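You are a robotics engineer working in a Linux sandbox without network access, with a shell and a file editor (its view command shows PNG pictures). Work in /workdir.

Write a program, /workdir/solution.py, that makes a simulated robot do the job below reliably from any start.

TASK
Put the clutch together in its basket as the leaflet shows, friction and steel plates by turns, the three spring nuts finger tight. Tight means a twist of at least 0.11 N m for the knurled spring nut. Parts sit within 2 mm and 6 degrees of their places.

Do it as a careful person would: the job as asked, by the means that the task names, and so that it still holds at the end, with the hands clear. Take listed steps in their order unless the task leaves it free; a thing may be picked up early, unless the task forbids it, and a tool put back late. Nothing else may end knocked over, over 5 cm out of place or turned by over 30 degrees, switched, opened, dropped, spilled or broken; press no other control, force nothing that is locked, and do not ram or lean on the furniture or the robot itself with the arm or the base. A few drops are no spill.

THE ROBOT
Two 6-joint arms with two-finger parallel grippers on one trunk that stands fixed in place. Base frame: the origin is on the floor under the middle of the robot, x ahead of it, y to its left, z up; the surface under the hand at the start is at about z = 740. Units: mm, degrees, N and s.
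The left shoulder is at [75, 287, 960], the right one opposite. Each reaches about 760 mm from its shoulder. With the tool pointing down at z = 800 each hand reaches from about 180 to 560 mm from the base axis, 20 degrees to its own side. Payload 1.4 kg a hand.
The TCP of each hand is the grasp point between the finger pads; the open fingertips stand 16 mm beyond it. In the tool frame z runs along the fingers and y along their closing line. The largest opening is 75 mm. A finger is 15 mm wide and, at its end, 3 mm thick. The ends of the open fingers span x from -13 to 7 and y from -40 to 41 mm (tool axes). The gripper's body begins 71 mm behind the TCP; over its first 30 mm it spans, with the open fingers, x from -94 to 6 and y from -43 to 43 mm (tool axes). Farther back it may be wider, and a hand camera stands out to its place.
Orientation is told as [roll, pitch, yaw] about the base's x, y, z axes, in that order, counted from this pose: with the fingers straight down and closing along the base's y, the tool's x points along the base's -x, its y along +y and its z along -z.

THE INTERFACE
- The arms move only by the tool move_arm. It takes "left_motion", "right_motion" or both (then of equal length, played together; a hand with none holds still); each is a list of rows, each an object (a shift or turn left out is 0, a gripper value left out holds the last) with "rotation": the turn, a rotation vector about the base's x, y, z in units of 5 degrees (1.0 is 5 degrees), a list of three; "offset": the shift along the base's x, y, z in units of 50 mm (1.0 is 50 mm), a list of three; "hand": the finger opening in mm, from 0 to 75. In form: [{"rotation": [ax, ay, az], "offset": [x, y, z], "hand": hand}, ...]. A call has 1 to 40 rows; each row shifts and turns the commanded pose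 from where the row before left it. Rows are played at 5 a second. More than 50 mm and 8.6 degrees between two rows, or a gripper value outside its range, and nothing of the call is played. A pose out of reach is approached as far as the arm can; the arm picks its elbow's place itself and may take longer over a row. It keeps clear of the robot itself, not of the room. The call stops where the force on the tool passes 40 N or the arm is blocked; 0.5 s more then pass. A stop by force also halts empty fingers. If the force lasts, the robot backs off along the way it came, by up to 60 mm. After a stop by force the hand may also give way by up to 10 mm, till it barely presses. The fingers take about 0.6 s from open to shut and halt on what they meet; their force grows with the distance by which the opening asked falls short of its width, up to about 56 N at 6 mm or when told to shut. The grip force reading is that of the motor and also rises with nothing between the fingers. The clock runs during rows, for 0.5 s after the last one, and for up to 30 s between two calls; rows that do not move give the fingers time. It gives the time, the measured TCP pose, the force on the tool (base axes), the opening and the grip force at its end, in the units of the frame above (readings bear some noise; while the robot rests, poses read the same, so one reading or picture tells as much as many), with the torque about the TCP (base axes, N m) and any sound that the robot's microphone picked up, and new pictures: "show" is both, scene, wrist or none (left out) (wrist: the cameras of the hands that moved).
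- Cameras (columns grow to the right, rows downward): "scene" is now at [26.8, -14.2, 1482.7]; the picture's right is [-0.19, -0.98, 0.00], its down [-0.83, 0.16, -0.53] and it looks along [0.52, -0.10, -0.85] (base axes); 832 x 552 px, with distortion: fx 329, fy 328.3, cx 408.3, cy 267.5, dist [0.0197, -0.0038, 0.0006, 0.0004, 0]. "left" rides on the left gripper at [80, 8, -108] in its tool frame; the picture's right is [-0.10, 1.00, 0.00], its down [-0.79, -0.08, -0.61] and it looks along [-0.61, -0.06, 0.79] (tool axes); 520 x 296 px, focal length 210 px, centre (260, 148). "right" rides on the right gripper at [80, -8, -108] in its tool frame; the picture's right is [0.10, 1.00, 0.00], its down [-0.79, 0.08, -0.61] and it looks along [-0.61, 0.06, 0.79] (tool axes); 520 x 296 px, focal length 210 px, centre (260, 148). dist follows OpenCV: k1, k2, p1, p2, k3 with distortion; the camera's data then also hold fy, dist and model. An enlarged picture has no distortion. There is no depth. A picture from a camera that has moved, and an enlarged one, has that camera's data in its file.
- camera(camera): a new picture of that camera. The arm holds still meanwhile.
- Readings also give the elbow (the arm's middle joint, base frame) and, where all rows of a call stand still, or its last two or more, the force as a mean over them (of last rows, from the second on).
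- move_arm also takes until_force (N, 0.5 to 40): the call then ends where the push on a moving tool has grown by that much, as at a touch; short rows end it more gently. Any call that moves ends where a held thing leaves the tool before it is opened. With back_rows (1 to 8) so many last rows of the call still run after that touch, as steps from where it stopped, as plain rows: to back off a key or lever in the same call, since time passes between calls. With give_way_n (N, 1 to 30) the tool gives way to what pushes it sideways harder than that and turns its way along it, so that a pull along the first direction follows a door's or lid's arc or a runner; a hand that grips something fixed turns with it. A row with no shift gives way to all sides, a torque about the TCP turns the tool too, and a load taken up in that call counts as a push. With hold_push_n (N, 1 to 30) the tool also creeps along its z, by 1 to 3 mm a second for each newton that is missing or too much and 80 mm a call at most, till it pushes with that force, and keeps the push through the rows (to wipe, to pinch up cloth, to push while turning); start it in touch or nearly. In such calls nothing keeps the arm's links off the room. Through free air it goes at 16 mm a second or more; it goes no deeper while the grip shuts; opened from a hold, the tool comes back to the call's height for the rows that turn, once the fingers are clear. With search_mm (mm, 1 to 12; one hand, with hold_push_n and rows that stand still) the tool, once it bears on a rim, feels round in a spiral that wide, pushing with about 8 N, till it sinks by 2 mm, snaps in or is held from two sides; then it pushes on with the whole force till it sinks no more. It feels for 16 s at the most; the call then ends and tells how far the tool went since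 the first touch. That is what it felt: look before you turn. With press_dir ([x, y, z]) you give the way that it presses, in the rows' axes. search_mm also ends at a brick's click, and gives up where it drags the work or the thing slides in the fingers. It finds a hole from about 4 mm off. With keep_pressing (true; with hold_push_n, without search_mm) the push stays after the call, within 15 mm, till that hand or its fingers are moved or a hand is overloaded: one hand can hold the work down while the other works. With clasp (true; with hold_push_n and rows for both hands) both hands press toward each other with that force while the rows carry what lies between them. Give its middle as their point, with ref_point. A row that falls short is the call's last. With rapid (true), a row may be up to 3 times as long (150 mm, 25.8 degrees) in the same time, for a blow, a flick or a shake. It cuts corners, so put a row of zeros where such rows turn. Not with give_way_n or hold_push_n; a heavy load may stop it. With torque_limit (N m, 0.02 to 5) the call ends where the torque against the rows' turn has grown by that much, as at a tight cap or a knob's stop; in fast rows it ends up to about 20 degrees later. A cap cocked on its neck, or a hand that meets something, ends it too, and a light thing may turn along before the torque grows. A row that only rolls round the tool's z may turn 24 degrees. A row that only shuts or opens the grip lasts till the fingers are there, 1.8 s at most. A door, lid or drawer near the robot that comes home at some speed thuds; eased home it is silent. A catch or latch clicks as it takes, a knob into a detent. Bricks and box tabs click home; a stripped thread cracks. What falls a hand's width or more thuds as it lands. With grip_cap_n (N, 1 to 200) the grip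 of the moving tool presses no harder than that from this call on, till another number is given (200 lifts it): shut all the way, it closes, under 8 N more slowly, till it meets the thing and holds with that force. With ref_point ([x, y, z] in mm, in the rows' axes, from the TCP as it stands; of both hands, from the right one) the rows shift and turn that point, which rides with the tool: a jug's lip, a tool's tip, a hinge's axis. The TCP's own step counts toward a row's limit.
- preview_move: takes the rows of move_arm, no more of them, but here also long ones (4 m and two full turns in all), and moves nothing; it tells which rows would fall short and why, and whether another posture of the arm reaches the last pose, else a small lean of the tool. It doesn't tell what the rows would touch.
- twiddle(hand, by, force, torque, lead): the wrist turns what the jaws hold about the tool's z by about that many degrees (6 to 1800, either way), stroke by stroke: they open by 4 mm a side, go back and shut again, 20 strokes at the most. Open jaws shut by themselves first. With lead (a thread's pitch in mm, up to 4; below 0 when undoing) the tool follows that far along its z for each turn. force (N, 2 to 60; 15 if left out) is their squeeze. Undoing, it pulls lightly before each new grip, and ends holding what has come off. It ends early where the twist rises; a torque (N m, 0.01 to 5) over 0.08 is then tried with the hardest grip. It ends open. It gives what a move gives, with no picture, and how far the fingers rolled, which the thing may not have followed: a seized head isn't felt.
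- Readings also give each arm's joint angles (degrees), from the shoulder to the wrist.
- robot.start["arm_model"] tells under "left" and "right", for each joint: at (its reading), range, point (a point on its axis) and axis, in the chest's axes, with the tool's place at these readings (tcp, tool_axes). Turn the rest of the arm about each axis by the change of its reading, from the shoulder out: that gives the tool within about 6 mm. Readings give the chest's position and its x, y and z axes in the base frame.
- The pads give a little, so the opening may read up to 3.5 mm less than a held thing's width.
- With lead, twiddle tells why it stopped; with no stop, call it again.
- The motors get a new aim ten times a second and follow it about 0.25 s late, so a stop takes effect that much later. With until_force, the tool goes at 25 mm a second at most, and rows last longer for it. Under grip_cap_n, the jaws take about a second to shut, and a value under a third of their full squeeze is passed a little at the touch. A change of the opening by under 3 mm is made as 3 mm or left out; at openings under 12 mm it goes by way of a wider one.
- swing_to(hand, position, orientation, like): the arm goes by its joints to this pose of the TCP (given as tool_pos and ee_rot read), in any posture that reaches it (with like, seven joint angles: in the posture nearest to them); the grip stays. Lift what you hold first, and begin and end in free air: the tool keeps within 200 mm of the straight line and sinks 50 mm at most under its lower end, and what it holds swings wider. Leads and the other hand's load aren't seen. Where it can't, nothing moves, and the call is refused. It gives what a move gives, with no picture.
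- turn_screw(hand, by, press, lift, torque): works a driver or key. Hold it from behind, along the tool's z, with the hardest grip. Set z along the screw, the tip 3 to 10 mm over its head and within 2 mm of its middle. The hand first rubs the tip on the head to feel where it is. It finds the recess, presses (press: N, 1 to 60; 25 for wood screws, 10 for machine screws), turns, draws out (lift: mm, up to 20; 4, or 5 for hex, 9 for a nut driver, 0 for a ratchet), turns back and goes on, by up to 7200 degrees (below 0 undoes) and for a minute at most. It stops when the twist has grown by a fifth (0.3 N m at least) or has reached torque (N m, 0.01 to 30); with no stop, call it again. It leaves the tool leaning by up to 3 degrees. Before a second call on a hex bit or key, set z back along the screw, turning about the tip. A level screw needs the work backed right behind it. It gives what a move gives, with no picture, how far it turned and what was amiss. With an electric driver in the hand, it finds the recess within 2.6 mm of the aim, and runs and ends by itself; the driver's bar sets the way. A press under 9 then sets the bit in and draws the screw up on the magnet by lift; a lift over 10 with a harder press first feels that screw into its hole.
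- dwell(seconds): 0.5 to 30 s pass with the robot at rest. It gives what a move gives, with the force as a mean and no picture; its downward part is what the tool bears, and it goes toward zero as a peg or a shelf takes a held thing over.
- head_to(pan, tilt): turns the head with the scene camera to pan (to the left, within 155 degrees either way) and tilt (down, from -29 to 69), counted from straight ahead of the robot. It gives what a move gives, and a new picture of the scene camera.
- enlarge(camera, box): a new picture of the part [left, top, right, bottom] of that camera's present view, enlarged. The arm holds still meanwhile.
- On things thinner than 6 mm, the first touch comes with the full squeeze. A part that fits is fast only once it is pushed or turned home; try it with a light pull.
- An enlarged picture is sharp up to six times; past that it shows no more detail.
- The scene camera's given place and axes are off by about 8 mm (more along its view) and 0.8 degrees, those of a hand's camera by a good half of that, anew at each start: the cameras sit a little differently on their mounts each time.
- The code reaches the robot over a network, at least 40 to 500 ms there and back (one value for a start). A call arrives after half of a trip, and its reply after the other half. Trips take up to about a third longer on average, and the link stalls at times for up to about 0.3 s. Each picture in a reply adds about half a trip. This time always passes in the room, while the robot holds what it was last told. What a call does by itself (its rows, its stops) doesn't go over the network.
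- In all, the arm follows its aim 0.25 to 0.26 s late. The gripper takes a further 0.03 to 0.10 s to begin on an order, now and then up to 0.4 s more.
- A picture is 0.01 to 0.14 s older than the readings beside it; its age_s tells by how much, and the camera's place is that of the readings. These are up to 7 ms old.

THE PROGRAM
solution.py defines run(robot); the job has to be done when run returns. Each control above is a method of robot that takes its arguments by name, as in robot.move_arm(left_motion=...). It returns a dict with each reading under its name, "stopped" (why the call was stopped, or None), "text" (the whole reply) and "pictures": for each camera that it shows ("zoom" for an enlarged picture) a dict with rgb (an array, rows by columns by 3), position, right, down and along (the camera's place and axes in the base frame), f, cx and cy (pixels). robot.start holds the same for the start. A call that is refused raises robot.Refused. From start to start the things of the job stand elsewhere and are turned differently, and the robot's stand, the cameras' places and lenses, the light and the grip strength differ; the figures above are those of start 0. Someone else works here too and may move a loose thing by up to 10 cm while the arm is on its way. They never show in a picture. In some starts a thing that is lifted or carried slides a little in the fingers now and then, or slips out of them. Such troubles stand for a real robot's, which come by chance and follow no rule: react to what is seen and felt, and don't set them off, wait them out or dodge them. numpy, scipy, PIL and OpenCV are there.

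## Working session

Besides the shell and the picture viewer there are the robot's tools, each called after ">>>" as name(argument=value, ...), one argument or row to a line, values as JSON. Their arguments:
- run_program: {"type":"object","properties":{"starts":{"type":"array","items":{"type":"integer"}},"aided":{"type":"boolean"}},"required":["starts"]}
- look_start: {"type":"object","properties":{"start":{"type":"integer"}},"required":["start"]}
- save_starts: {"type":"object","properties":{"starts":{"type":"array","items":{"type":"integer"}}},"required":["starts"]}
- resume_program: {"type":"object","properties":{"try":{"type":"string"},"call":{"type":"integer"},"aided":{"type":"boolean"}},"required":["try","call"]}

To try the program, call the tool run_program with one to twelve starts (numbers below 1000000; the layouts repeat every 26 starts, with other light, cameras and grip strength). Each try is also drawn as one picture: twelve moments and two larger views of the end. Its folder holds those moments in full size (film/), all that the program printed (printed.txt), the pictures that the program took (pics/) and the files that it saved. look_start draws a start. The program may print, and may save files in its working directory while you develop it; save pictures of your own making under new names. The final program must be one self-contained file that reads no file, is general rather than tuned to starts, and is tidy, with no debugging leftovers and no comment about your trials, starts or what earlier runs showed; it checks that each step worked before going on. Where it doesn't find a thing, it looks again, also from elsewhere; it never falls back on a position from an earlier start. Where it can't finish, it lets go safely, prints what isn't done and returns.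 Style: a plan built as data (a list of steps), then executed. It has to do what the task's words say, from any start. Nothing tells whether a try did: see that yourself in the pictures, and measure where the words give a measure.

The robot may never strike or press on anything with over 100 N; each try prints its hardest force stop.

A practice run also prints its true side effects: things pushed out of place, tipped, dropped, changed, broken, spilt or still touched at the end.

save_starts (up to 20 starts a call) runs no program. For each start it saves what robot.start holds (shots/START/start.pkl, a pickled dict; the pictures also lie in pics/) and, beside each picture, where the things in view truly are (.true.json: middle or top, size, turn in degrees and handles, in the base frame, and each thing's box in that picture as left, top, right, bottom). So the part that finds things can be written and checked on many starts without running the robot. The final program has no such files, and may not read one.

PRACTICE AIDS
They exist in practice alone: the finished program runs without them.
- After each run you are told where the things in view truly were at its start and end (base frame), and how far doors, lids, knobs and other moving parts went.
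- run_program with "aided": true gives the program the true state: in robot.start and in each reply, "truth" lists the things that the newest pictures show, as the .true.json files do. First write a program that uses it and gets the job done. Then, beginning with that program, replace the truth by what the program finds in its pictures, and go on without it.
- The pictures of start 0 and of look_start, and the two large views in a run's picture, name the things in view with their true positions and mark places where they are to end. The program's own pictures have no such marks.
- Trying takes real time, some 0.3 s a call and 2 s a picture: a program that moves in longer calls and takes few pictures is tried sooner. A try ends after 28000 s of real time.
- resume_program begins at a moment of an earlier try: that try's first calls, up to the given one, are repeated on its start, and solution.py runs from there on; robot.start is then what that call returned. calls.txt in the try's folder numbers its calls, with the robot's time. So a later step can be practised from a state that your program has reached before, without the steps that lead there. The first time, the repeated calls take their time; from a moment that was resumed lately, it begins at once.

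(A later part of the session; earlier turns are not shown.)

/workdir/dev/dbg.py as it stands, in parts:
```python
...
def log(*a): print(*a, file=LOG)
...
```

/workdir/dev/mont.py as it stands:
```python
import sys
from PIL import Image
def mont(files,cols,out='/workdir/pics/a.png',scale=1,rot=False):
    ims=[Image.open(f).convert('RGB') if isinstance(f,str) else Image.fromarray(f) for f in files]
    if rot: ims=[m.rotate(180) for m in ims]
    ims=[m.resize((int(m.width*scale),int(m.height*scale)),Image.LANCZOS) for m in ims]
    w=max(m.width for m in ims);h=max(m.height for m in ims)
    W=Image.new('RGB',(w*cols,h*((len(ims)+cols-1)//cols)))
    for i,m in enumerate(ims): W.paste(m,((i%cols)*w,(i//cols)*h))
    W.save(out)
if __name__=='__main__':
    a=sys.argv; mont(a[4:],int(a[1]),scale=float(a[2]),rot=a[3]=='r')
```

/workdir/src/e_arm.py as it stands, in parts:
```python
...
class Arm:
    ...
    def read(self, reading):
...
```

```bash
cd /workdir/runs; python - <<'E'
import re,sys
sys.path.insert(0,'/workdir/dev')
from mont import mont
fs=[]
for d,idx in (('018_start0',(0,1)),('018_start4',(0,3,5,7,9,11,-8,-1)),('018_start8',(2,-2))):
    L=open(d+'/log.txt').read(); L=L[L.index('===== spring'):]
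    f=re.findall(r'fit (\d+) (\S+) z \S+ \S+ spring',L)
    print(d,[a[1] for a in f])
    fs+=['%s/f%03d.jpg'%(d,int(f[i][0])) for i in idx]
mont(fs,3,scale=0.6)
E
awk '/RESULT steel plate 0 \[ 1.32/,/RESULT steel plate 1/' 018_start6/log.txt | cut -c1-330
```

```text
018_start0 ['0.30', '0.32', '0.28', '0.29', '0.32', '0.24', '0.25', '0.31', '0.25', '0.27', '0.31', '0.25', '0.26']
018_start4 ['0.30', '0.32', '0.29', '0.34', '0.34', '0.35', '0.33', '0.37', '0.44', '0.48', '0.45', '0.48', '0.47', '0.46', '0.47', '0.48', '0.45', '0.47', '0.49', '0.48', '0.49', '0.45', '0.49', '0.49', '0.43', '0.31', '0.29', '0.49', '0.34', '0.35', '0.31', '0.32', '0.33', '0.33', '0.30', '0.35', '0.50', '0.49', '0.49', '0.50', '0.51', '0.49', '0.50', '0.52', '0.50', '0.49', '0.50', '0.52', '0.48', '0.44', '0.49', '0.45', '0.44', '0.50', '0.23', '0.18', '0.50']
018_start8 ['0.30', '0.37', '0.30', '0.30', '0.30', '0.31', '0.31', '0.46', '0.79', '0.77', '0.76', '0.77', '0.78', '0.82', '0.82', '0.81', '0.76', '0.78', '0.80', '0.83', '0.81', '0.80', '0.82', '0.78', '0.78', '0.80', '0.82', '0.82', '0.82', '0.84', '0.83']
RESULT steel plate 0 [ 1.32 -0.15 12.81  0.89 -3.19 -0.58] [([614.0, -49.0, 806.0], -30.0, 3)]
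STOPPED stopped in row 16 (right hand): the force on the tool passed its limit at 44 N (the readings are from after the stop); the commanded pose is now the measured one
fit 109 0.75 z 1.9 0.2s basket 0.75 n66 [-2.49  0.41 -1.54 -0.1  -0.36 -0.03]
fit 110 0.59 z 3.8 0.1s basket 0.54 n157 [-3.25  1.02 -0.2   0.21 -0.2   0.13] hub 0.53 n60 [-3.27  1.17  0.03  0.31 -0.19  0.18] steel plate 0.67 n132 [-3.3   1.23  0.12  0.74  0.13  0.35]
fit 111 0.50 z 2.1 0.1s basket 0.57 n169 [-1.43  0.19  0.37 -0.32 -0.4  -0.17] hub 0.56 n111 [-1.17  0.06  0.19 -0.34 -0.46 -0.19] steel plate 0.36 n147 [-1.1   0.01 -0.04 -0.32 -0.64 -0.28]
  feel [ 34.33   8.67  20.85   5.14 -11.64  -0.88] (1.5, 2.2, 0.0, 36)
fit 112 0.51 z 0.7 0.1s basket 0.55 n213 [ 0.92 -0.59 -0.4   0.13 -0.11  0.11] hub 0.46 n193 [ 0.97 -0.6  -0.38  0.08 -0.01  0.06]
fit 113 0.50 z 5.4 0.1s steel plate 0.50 n173 [ 0.13  9.3  -3.26  0.9  -0.47  0.12]
fit 114 0.66 z 3.8 0.1s steel plate 0.66 n192 [ 0.35  6.17 -1.69  1.94 -1.    0.4 ]
fit 115 0.67 z 2.1 0.1s steel plate 0.67 n189 [ 0.42  2.59  0.    1.95 -1.02  0.4 ]
fit 116 0.65 z 1.8 0.1s steel plate 0.65 n191 [ 0.49 -0.98  1.62  2.01 -1.    0.42]
fit 117 0.30 z 2.0 0.1s steel plate 0.30 n199 [ 0.42 -2.61  0.03 -0.83 -1.85 -0.74]
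fit 118 0.20 z 3.4 0.1s steel plate 0.20 n198 [ 1.11 -5.11  2.29 -6.66  1.67  1.57]
fit 119 0.67 z 2.1 0.1s steel plate 0.67 n189 [ 0.42  2.59  0.    1.95 -1.02  0.4 ]
RESULT steel plate 1 [ 0.43 -0.93 10.4   1.91  0.06 -0.99] [([616.0, -49.0, 804.0], -30.0, 2)]
```

View /workdir/pics/a.png

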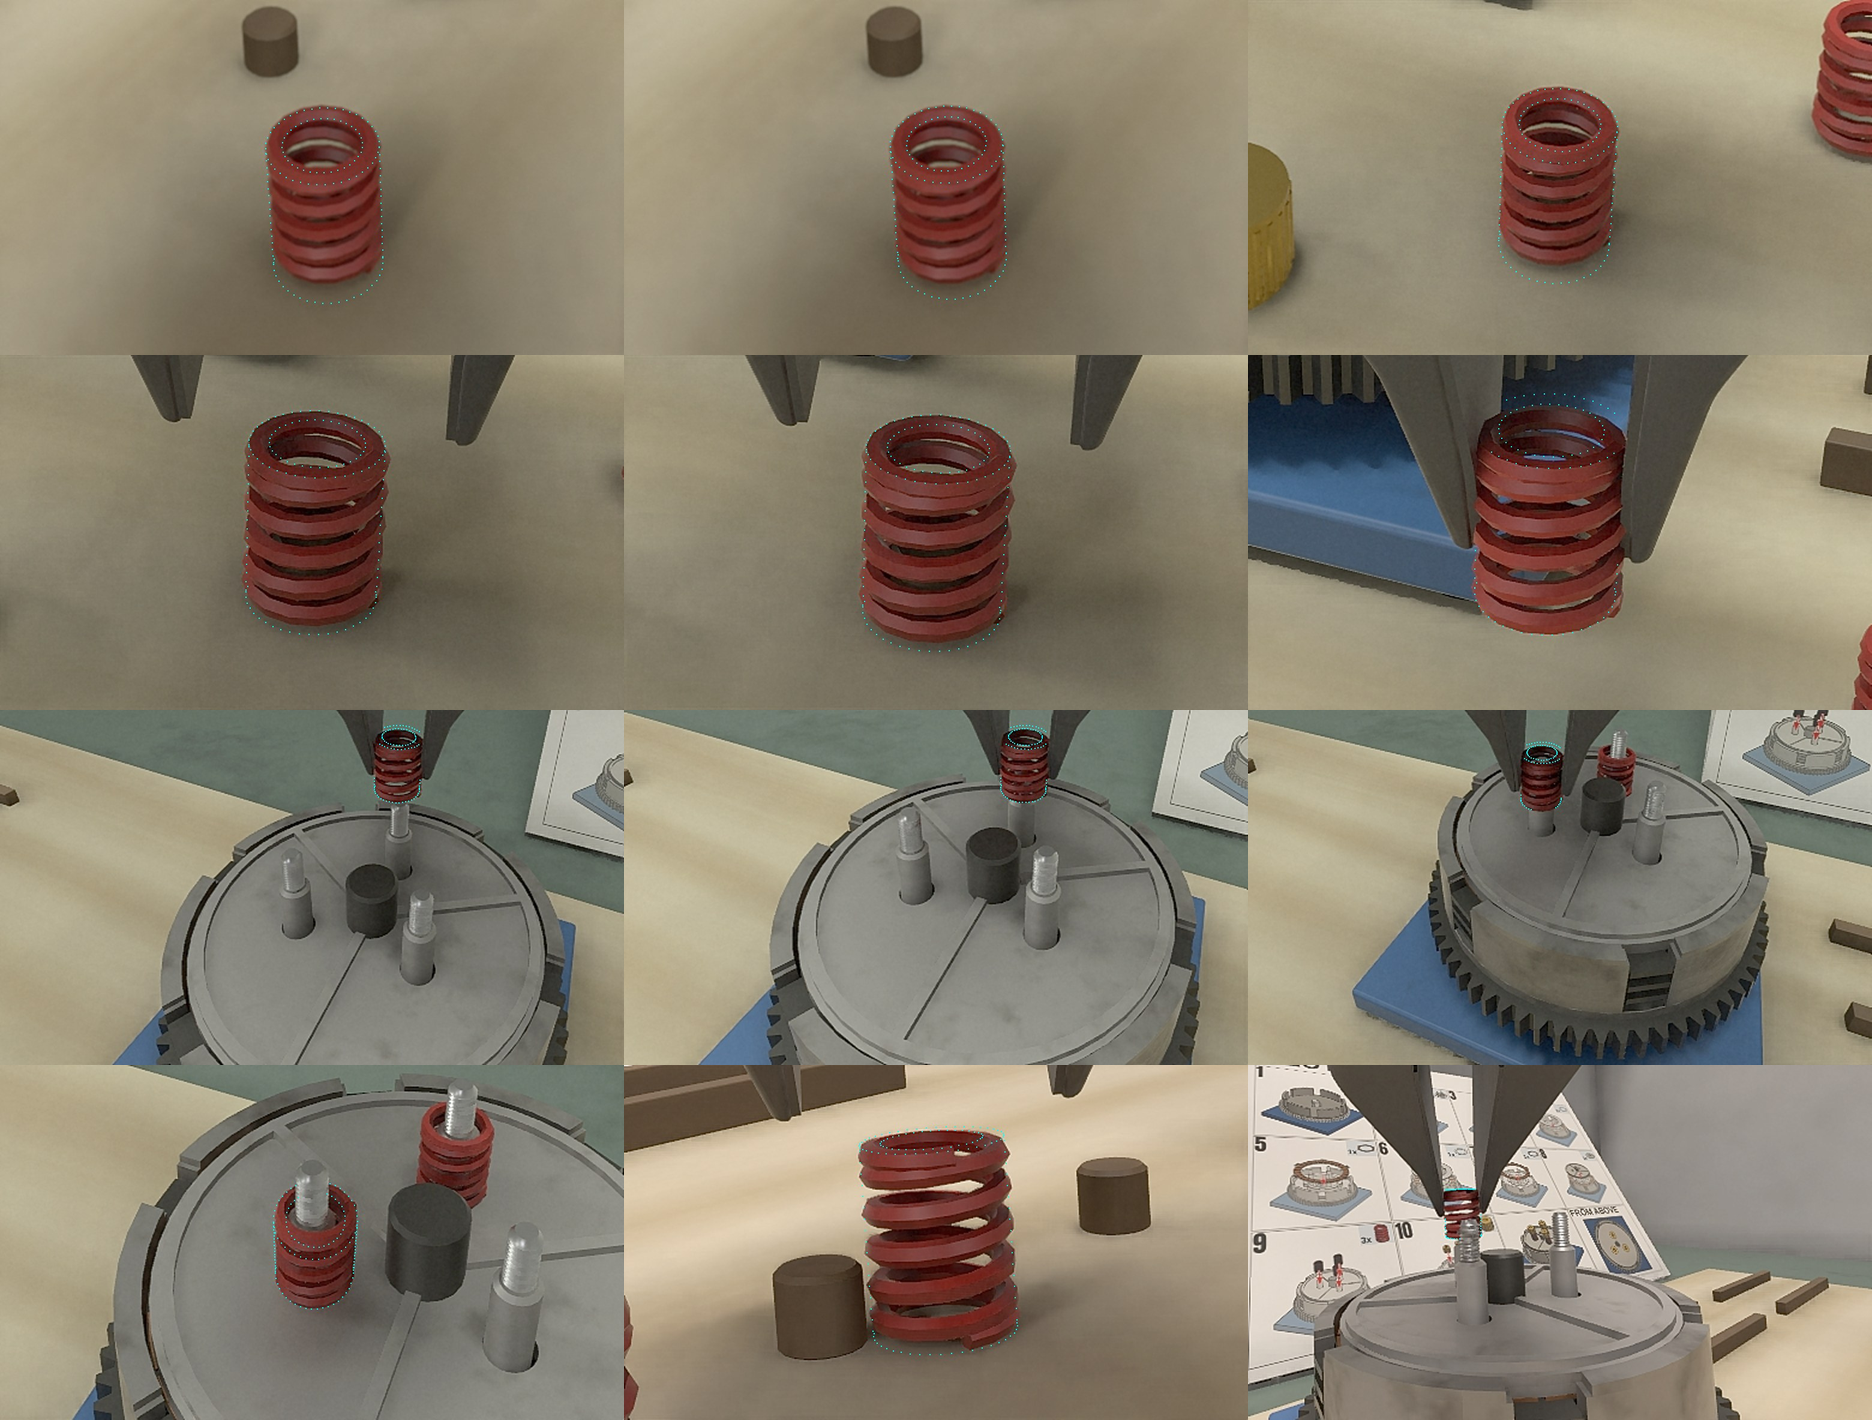

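```bash
cd /workdir/runs; grep -n -B4 -A4 'STOPPED' 018_start6/log.txt | cut -c1-170 | sed -n '10,22p'; awk '/===== friction plate left 4.5 tilt 41 362.7/,/MISHAP/' 018_start1/log.txt | tail -12 | cut -c1-200; n=$(awk '/===== friction plate left 4.5 tilt 41 362.7/,/MISHAP/' 018_start1/log.txt | grep '^fit' | tail -1 | cut -d' ' -f2); python ../dev/mont.py 3 0.6 n 018_start6/f108.jpg 018_start6/f109.jpg 018_start6/f110.jpg 018_start1/f$((n-3)).jpg 018_start1/f$((n-1)).jpg 018_start1/f$n.jpg; ls 018_start6/film | head -3
```

```text
--
185-fit 130 0.61 z 1.4 0.1s basket 0.58 n246 [ 0.36 -0.9   0.09  0.09  0.03 -0.09] hub 0.58 n115 [ 0.4  -0.9   0.12  0.08  0.06 -0.11] steel plate 0.65 n197 [ 0.44 -0.88 
186-fit 131 0.54 z 1.7 0.1s basket 0.57 n219 [ 0.4   0.06 -0.26 -0.2  -0.04  0.06] hub 0.58 n69 [ 0.37  0.03 -0.33 -0.23 -0.05  0.06] steel plate 0.46 n152 [ 0.32  0.12 -
187-fit 132 0.55 z 1.3 0.1s basket 0.57 n218 [-0.71  0.09  0.1  -0.04 -0.03 -0.07] hub 0.59 n68 [-0.66  0.1   0.09 -0.06  0.04 -0.11] steel plate 0.50 n156 [-0.65  0.15  
188-  feel [-0.74 -1.53 -3.52  0.71 -1.3   0.11] (1.5, 2.2, 0.0, 36)
189:STOPPED stopped in row 13 (right hand): the force on the tool passed its limit at 40 N (the readings are from after the stop); the commanded pose is now the measured 
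190-fit 133 0.55 z 1.7 0.2s basket 0.56 n275 [ 2.8   0.87  0.63  0.    0.11 -0.  ] hub 0.55 n192 [ 2.77  0.82  0.47 -0.05 -0.18  0.13]
191-fit 134 0.71 z 0.8 0.1s steel plate 0.71 n94 [-0.41  0.19  0.45  0.18 -0.09 -0.03]
192-fit 135 0.70 z 2.1 0.1s steel plate 0.70 n99 [-0.16 -3.57  1.68  0.21 -0.09 -0.02]
193-fit 136 0.68 z 3.9 0.1s steel plate 0.68 n101 [ 0.09 -7.31  2.84  0.24 -0.08 -0.03]
===== friction plate left 4.5 tilt 41 362.7
fit 132 0.62 z 1.0 0.1s friction plate 0.62 n341 [ 0.34  0.96  1.52  0.02 -0.16  0.19]
fit 133 0.59 z 0.6 0.1s friction plate 0.59 n315 [ 0.13  0.7   0.22  0.03 -0.   -0.02]
fit 134 0.59 z 0.6 0.1s friction plate 0.59 n312 [ 0.07  0.39  0.05 -0.04  0.02  0.04]
fit 135 0.57 z 0.4 0.1s friction plate 0.57 n304 [ 0.03 -0.25 -0.    0.   -0.06 -0.02]
fit 136 0.57 z 0.8 0.0s friction plate 0.57 n304 [ 0.18  0.46 -0.13 -0.02 -0.01  0.18]
fit 137 0.60 z 2.0 0.1s friction plate 0.60 n298 [-0.12  0.48  1.92 -0.19 -1.75  0.27]
in hand [-0.36 -0.27  0.45  0.95 -0.31  1.62] 17.8 bias [ 0.04  0.08 -0.38  0.1  -0.05  0.12]
fit 138 0.16 z 0.7 0.0s friction plate 0.16 n298 [ 0.07 -0.08  0.06  0.03 -0.06 -0.1 ]
fit 139 0.20 z 2.4 0.1s friction plate 0.20 n305 [  0.6   -2.89   0.06  -0.86   3.01 -10.24]
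MISHAP the friction plate is not seen in the hand 17.4 [570.25 -19.85 857.99]
00_0s.png
01_42s.png
02_97s.png
```

View /workdir/pics/a.png

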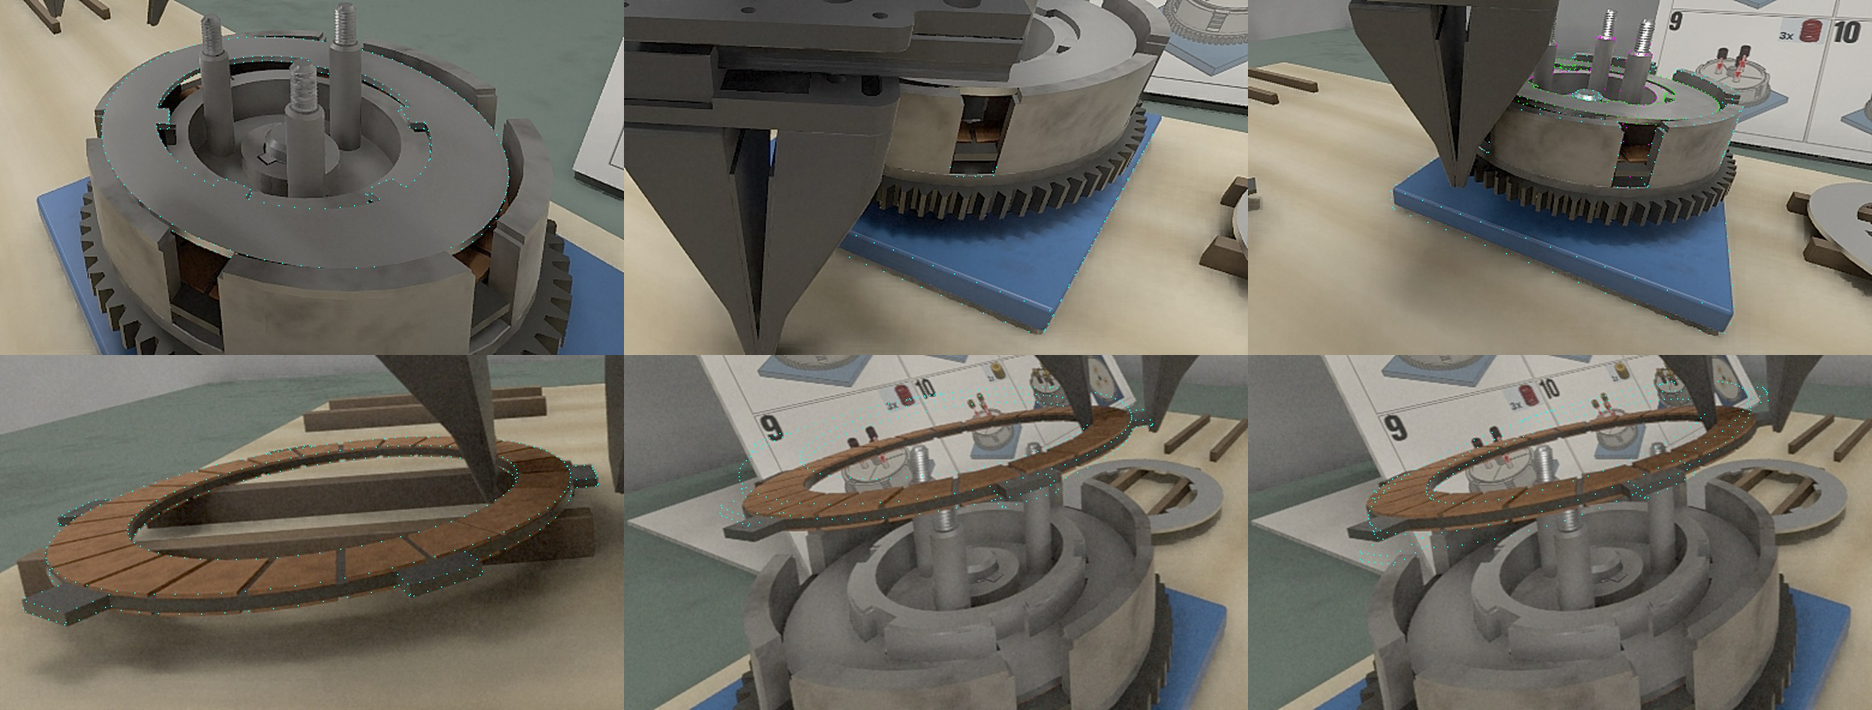

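```bash
cd /workdir; cat > dev/sv.py <<'E'
exec(open('/workdir/dev/off.py').read())
ims=[]
for n in (0,1,3,6,8,10):
    S=pickle.load(open(f'/workdir/runs/018_start{n}/survey.pkl','rb')); ims.append(S[0][0]['rgb'])
    print(n,{k:(v if k!='rgb' else v.shape) for k,v in S[0][0].items()}) if n==0 else 0
mont(ims,2,scale=1.1)
E
python dev/sv.py
```

```text
0 {'position': array([  26.8,  -14.2, 1482.7]), 'right': array([-0.19, -0.98,  0.  ]), 'down': array([-0.83,  0.16, -0.53]), 'along': array([ 0.52, -0.1 , -0.85]), 'f': 657.0, 'cx': 416.8, 'cy': 274.4, 'age_s': 0.034, 'rgb': (550, 832, 3)}
```

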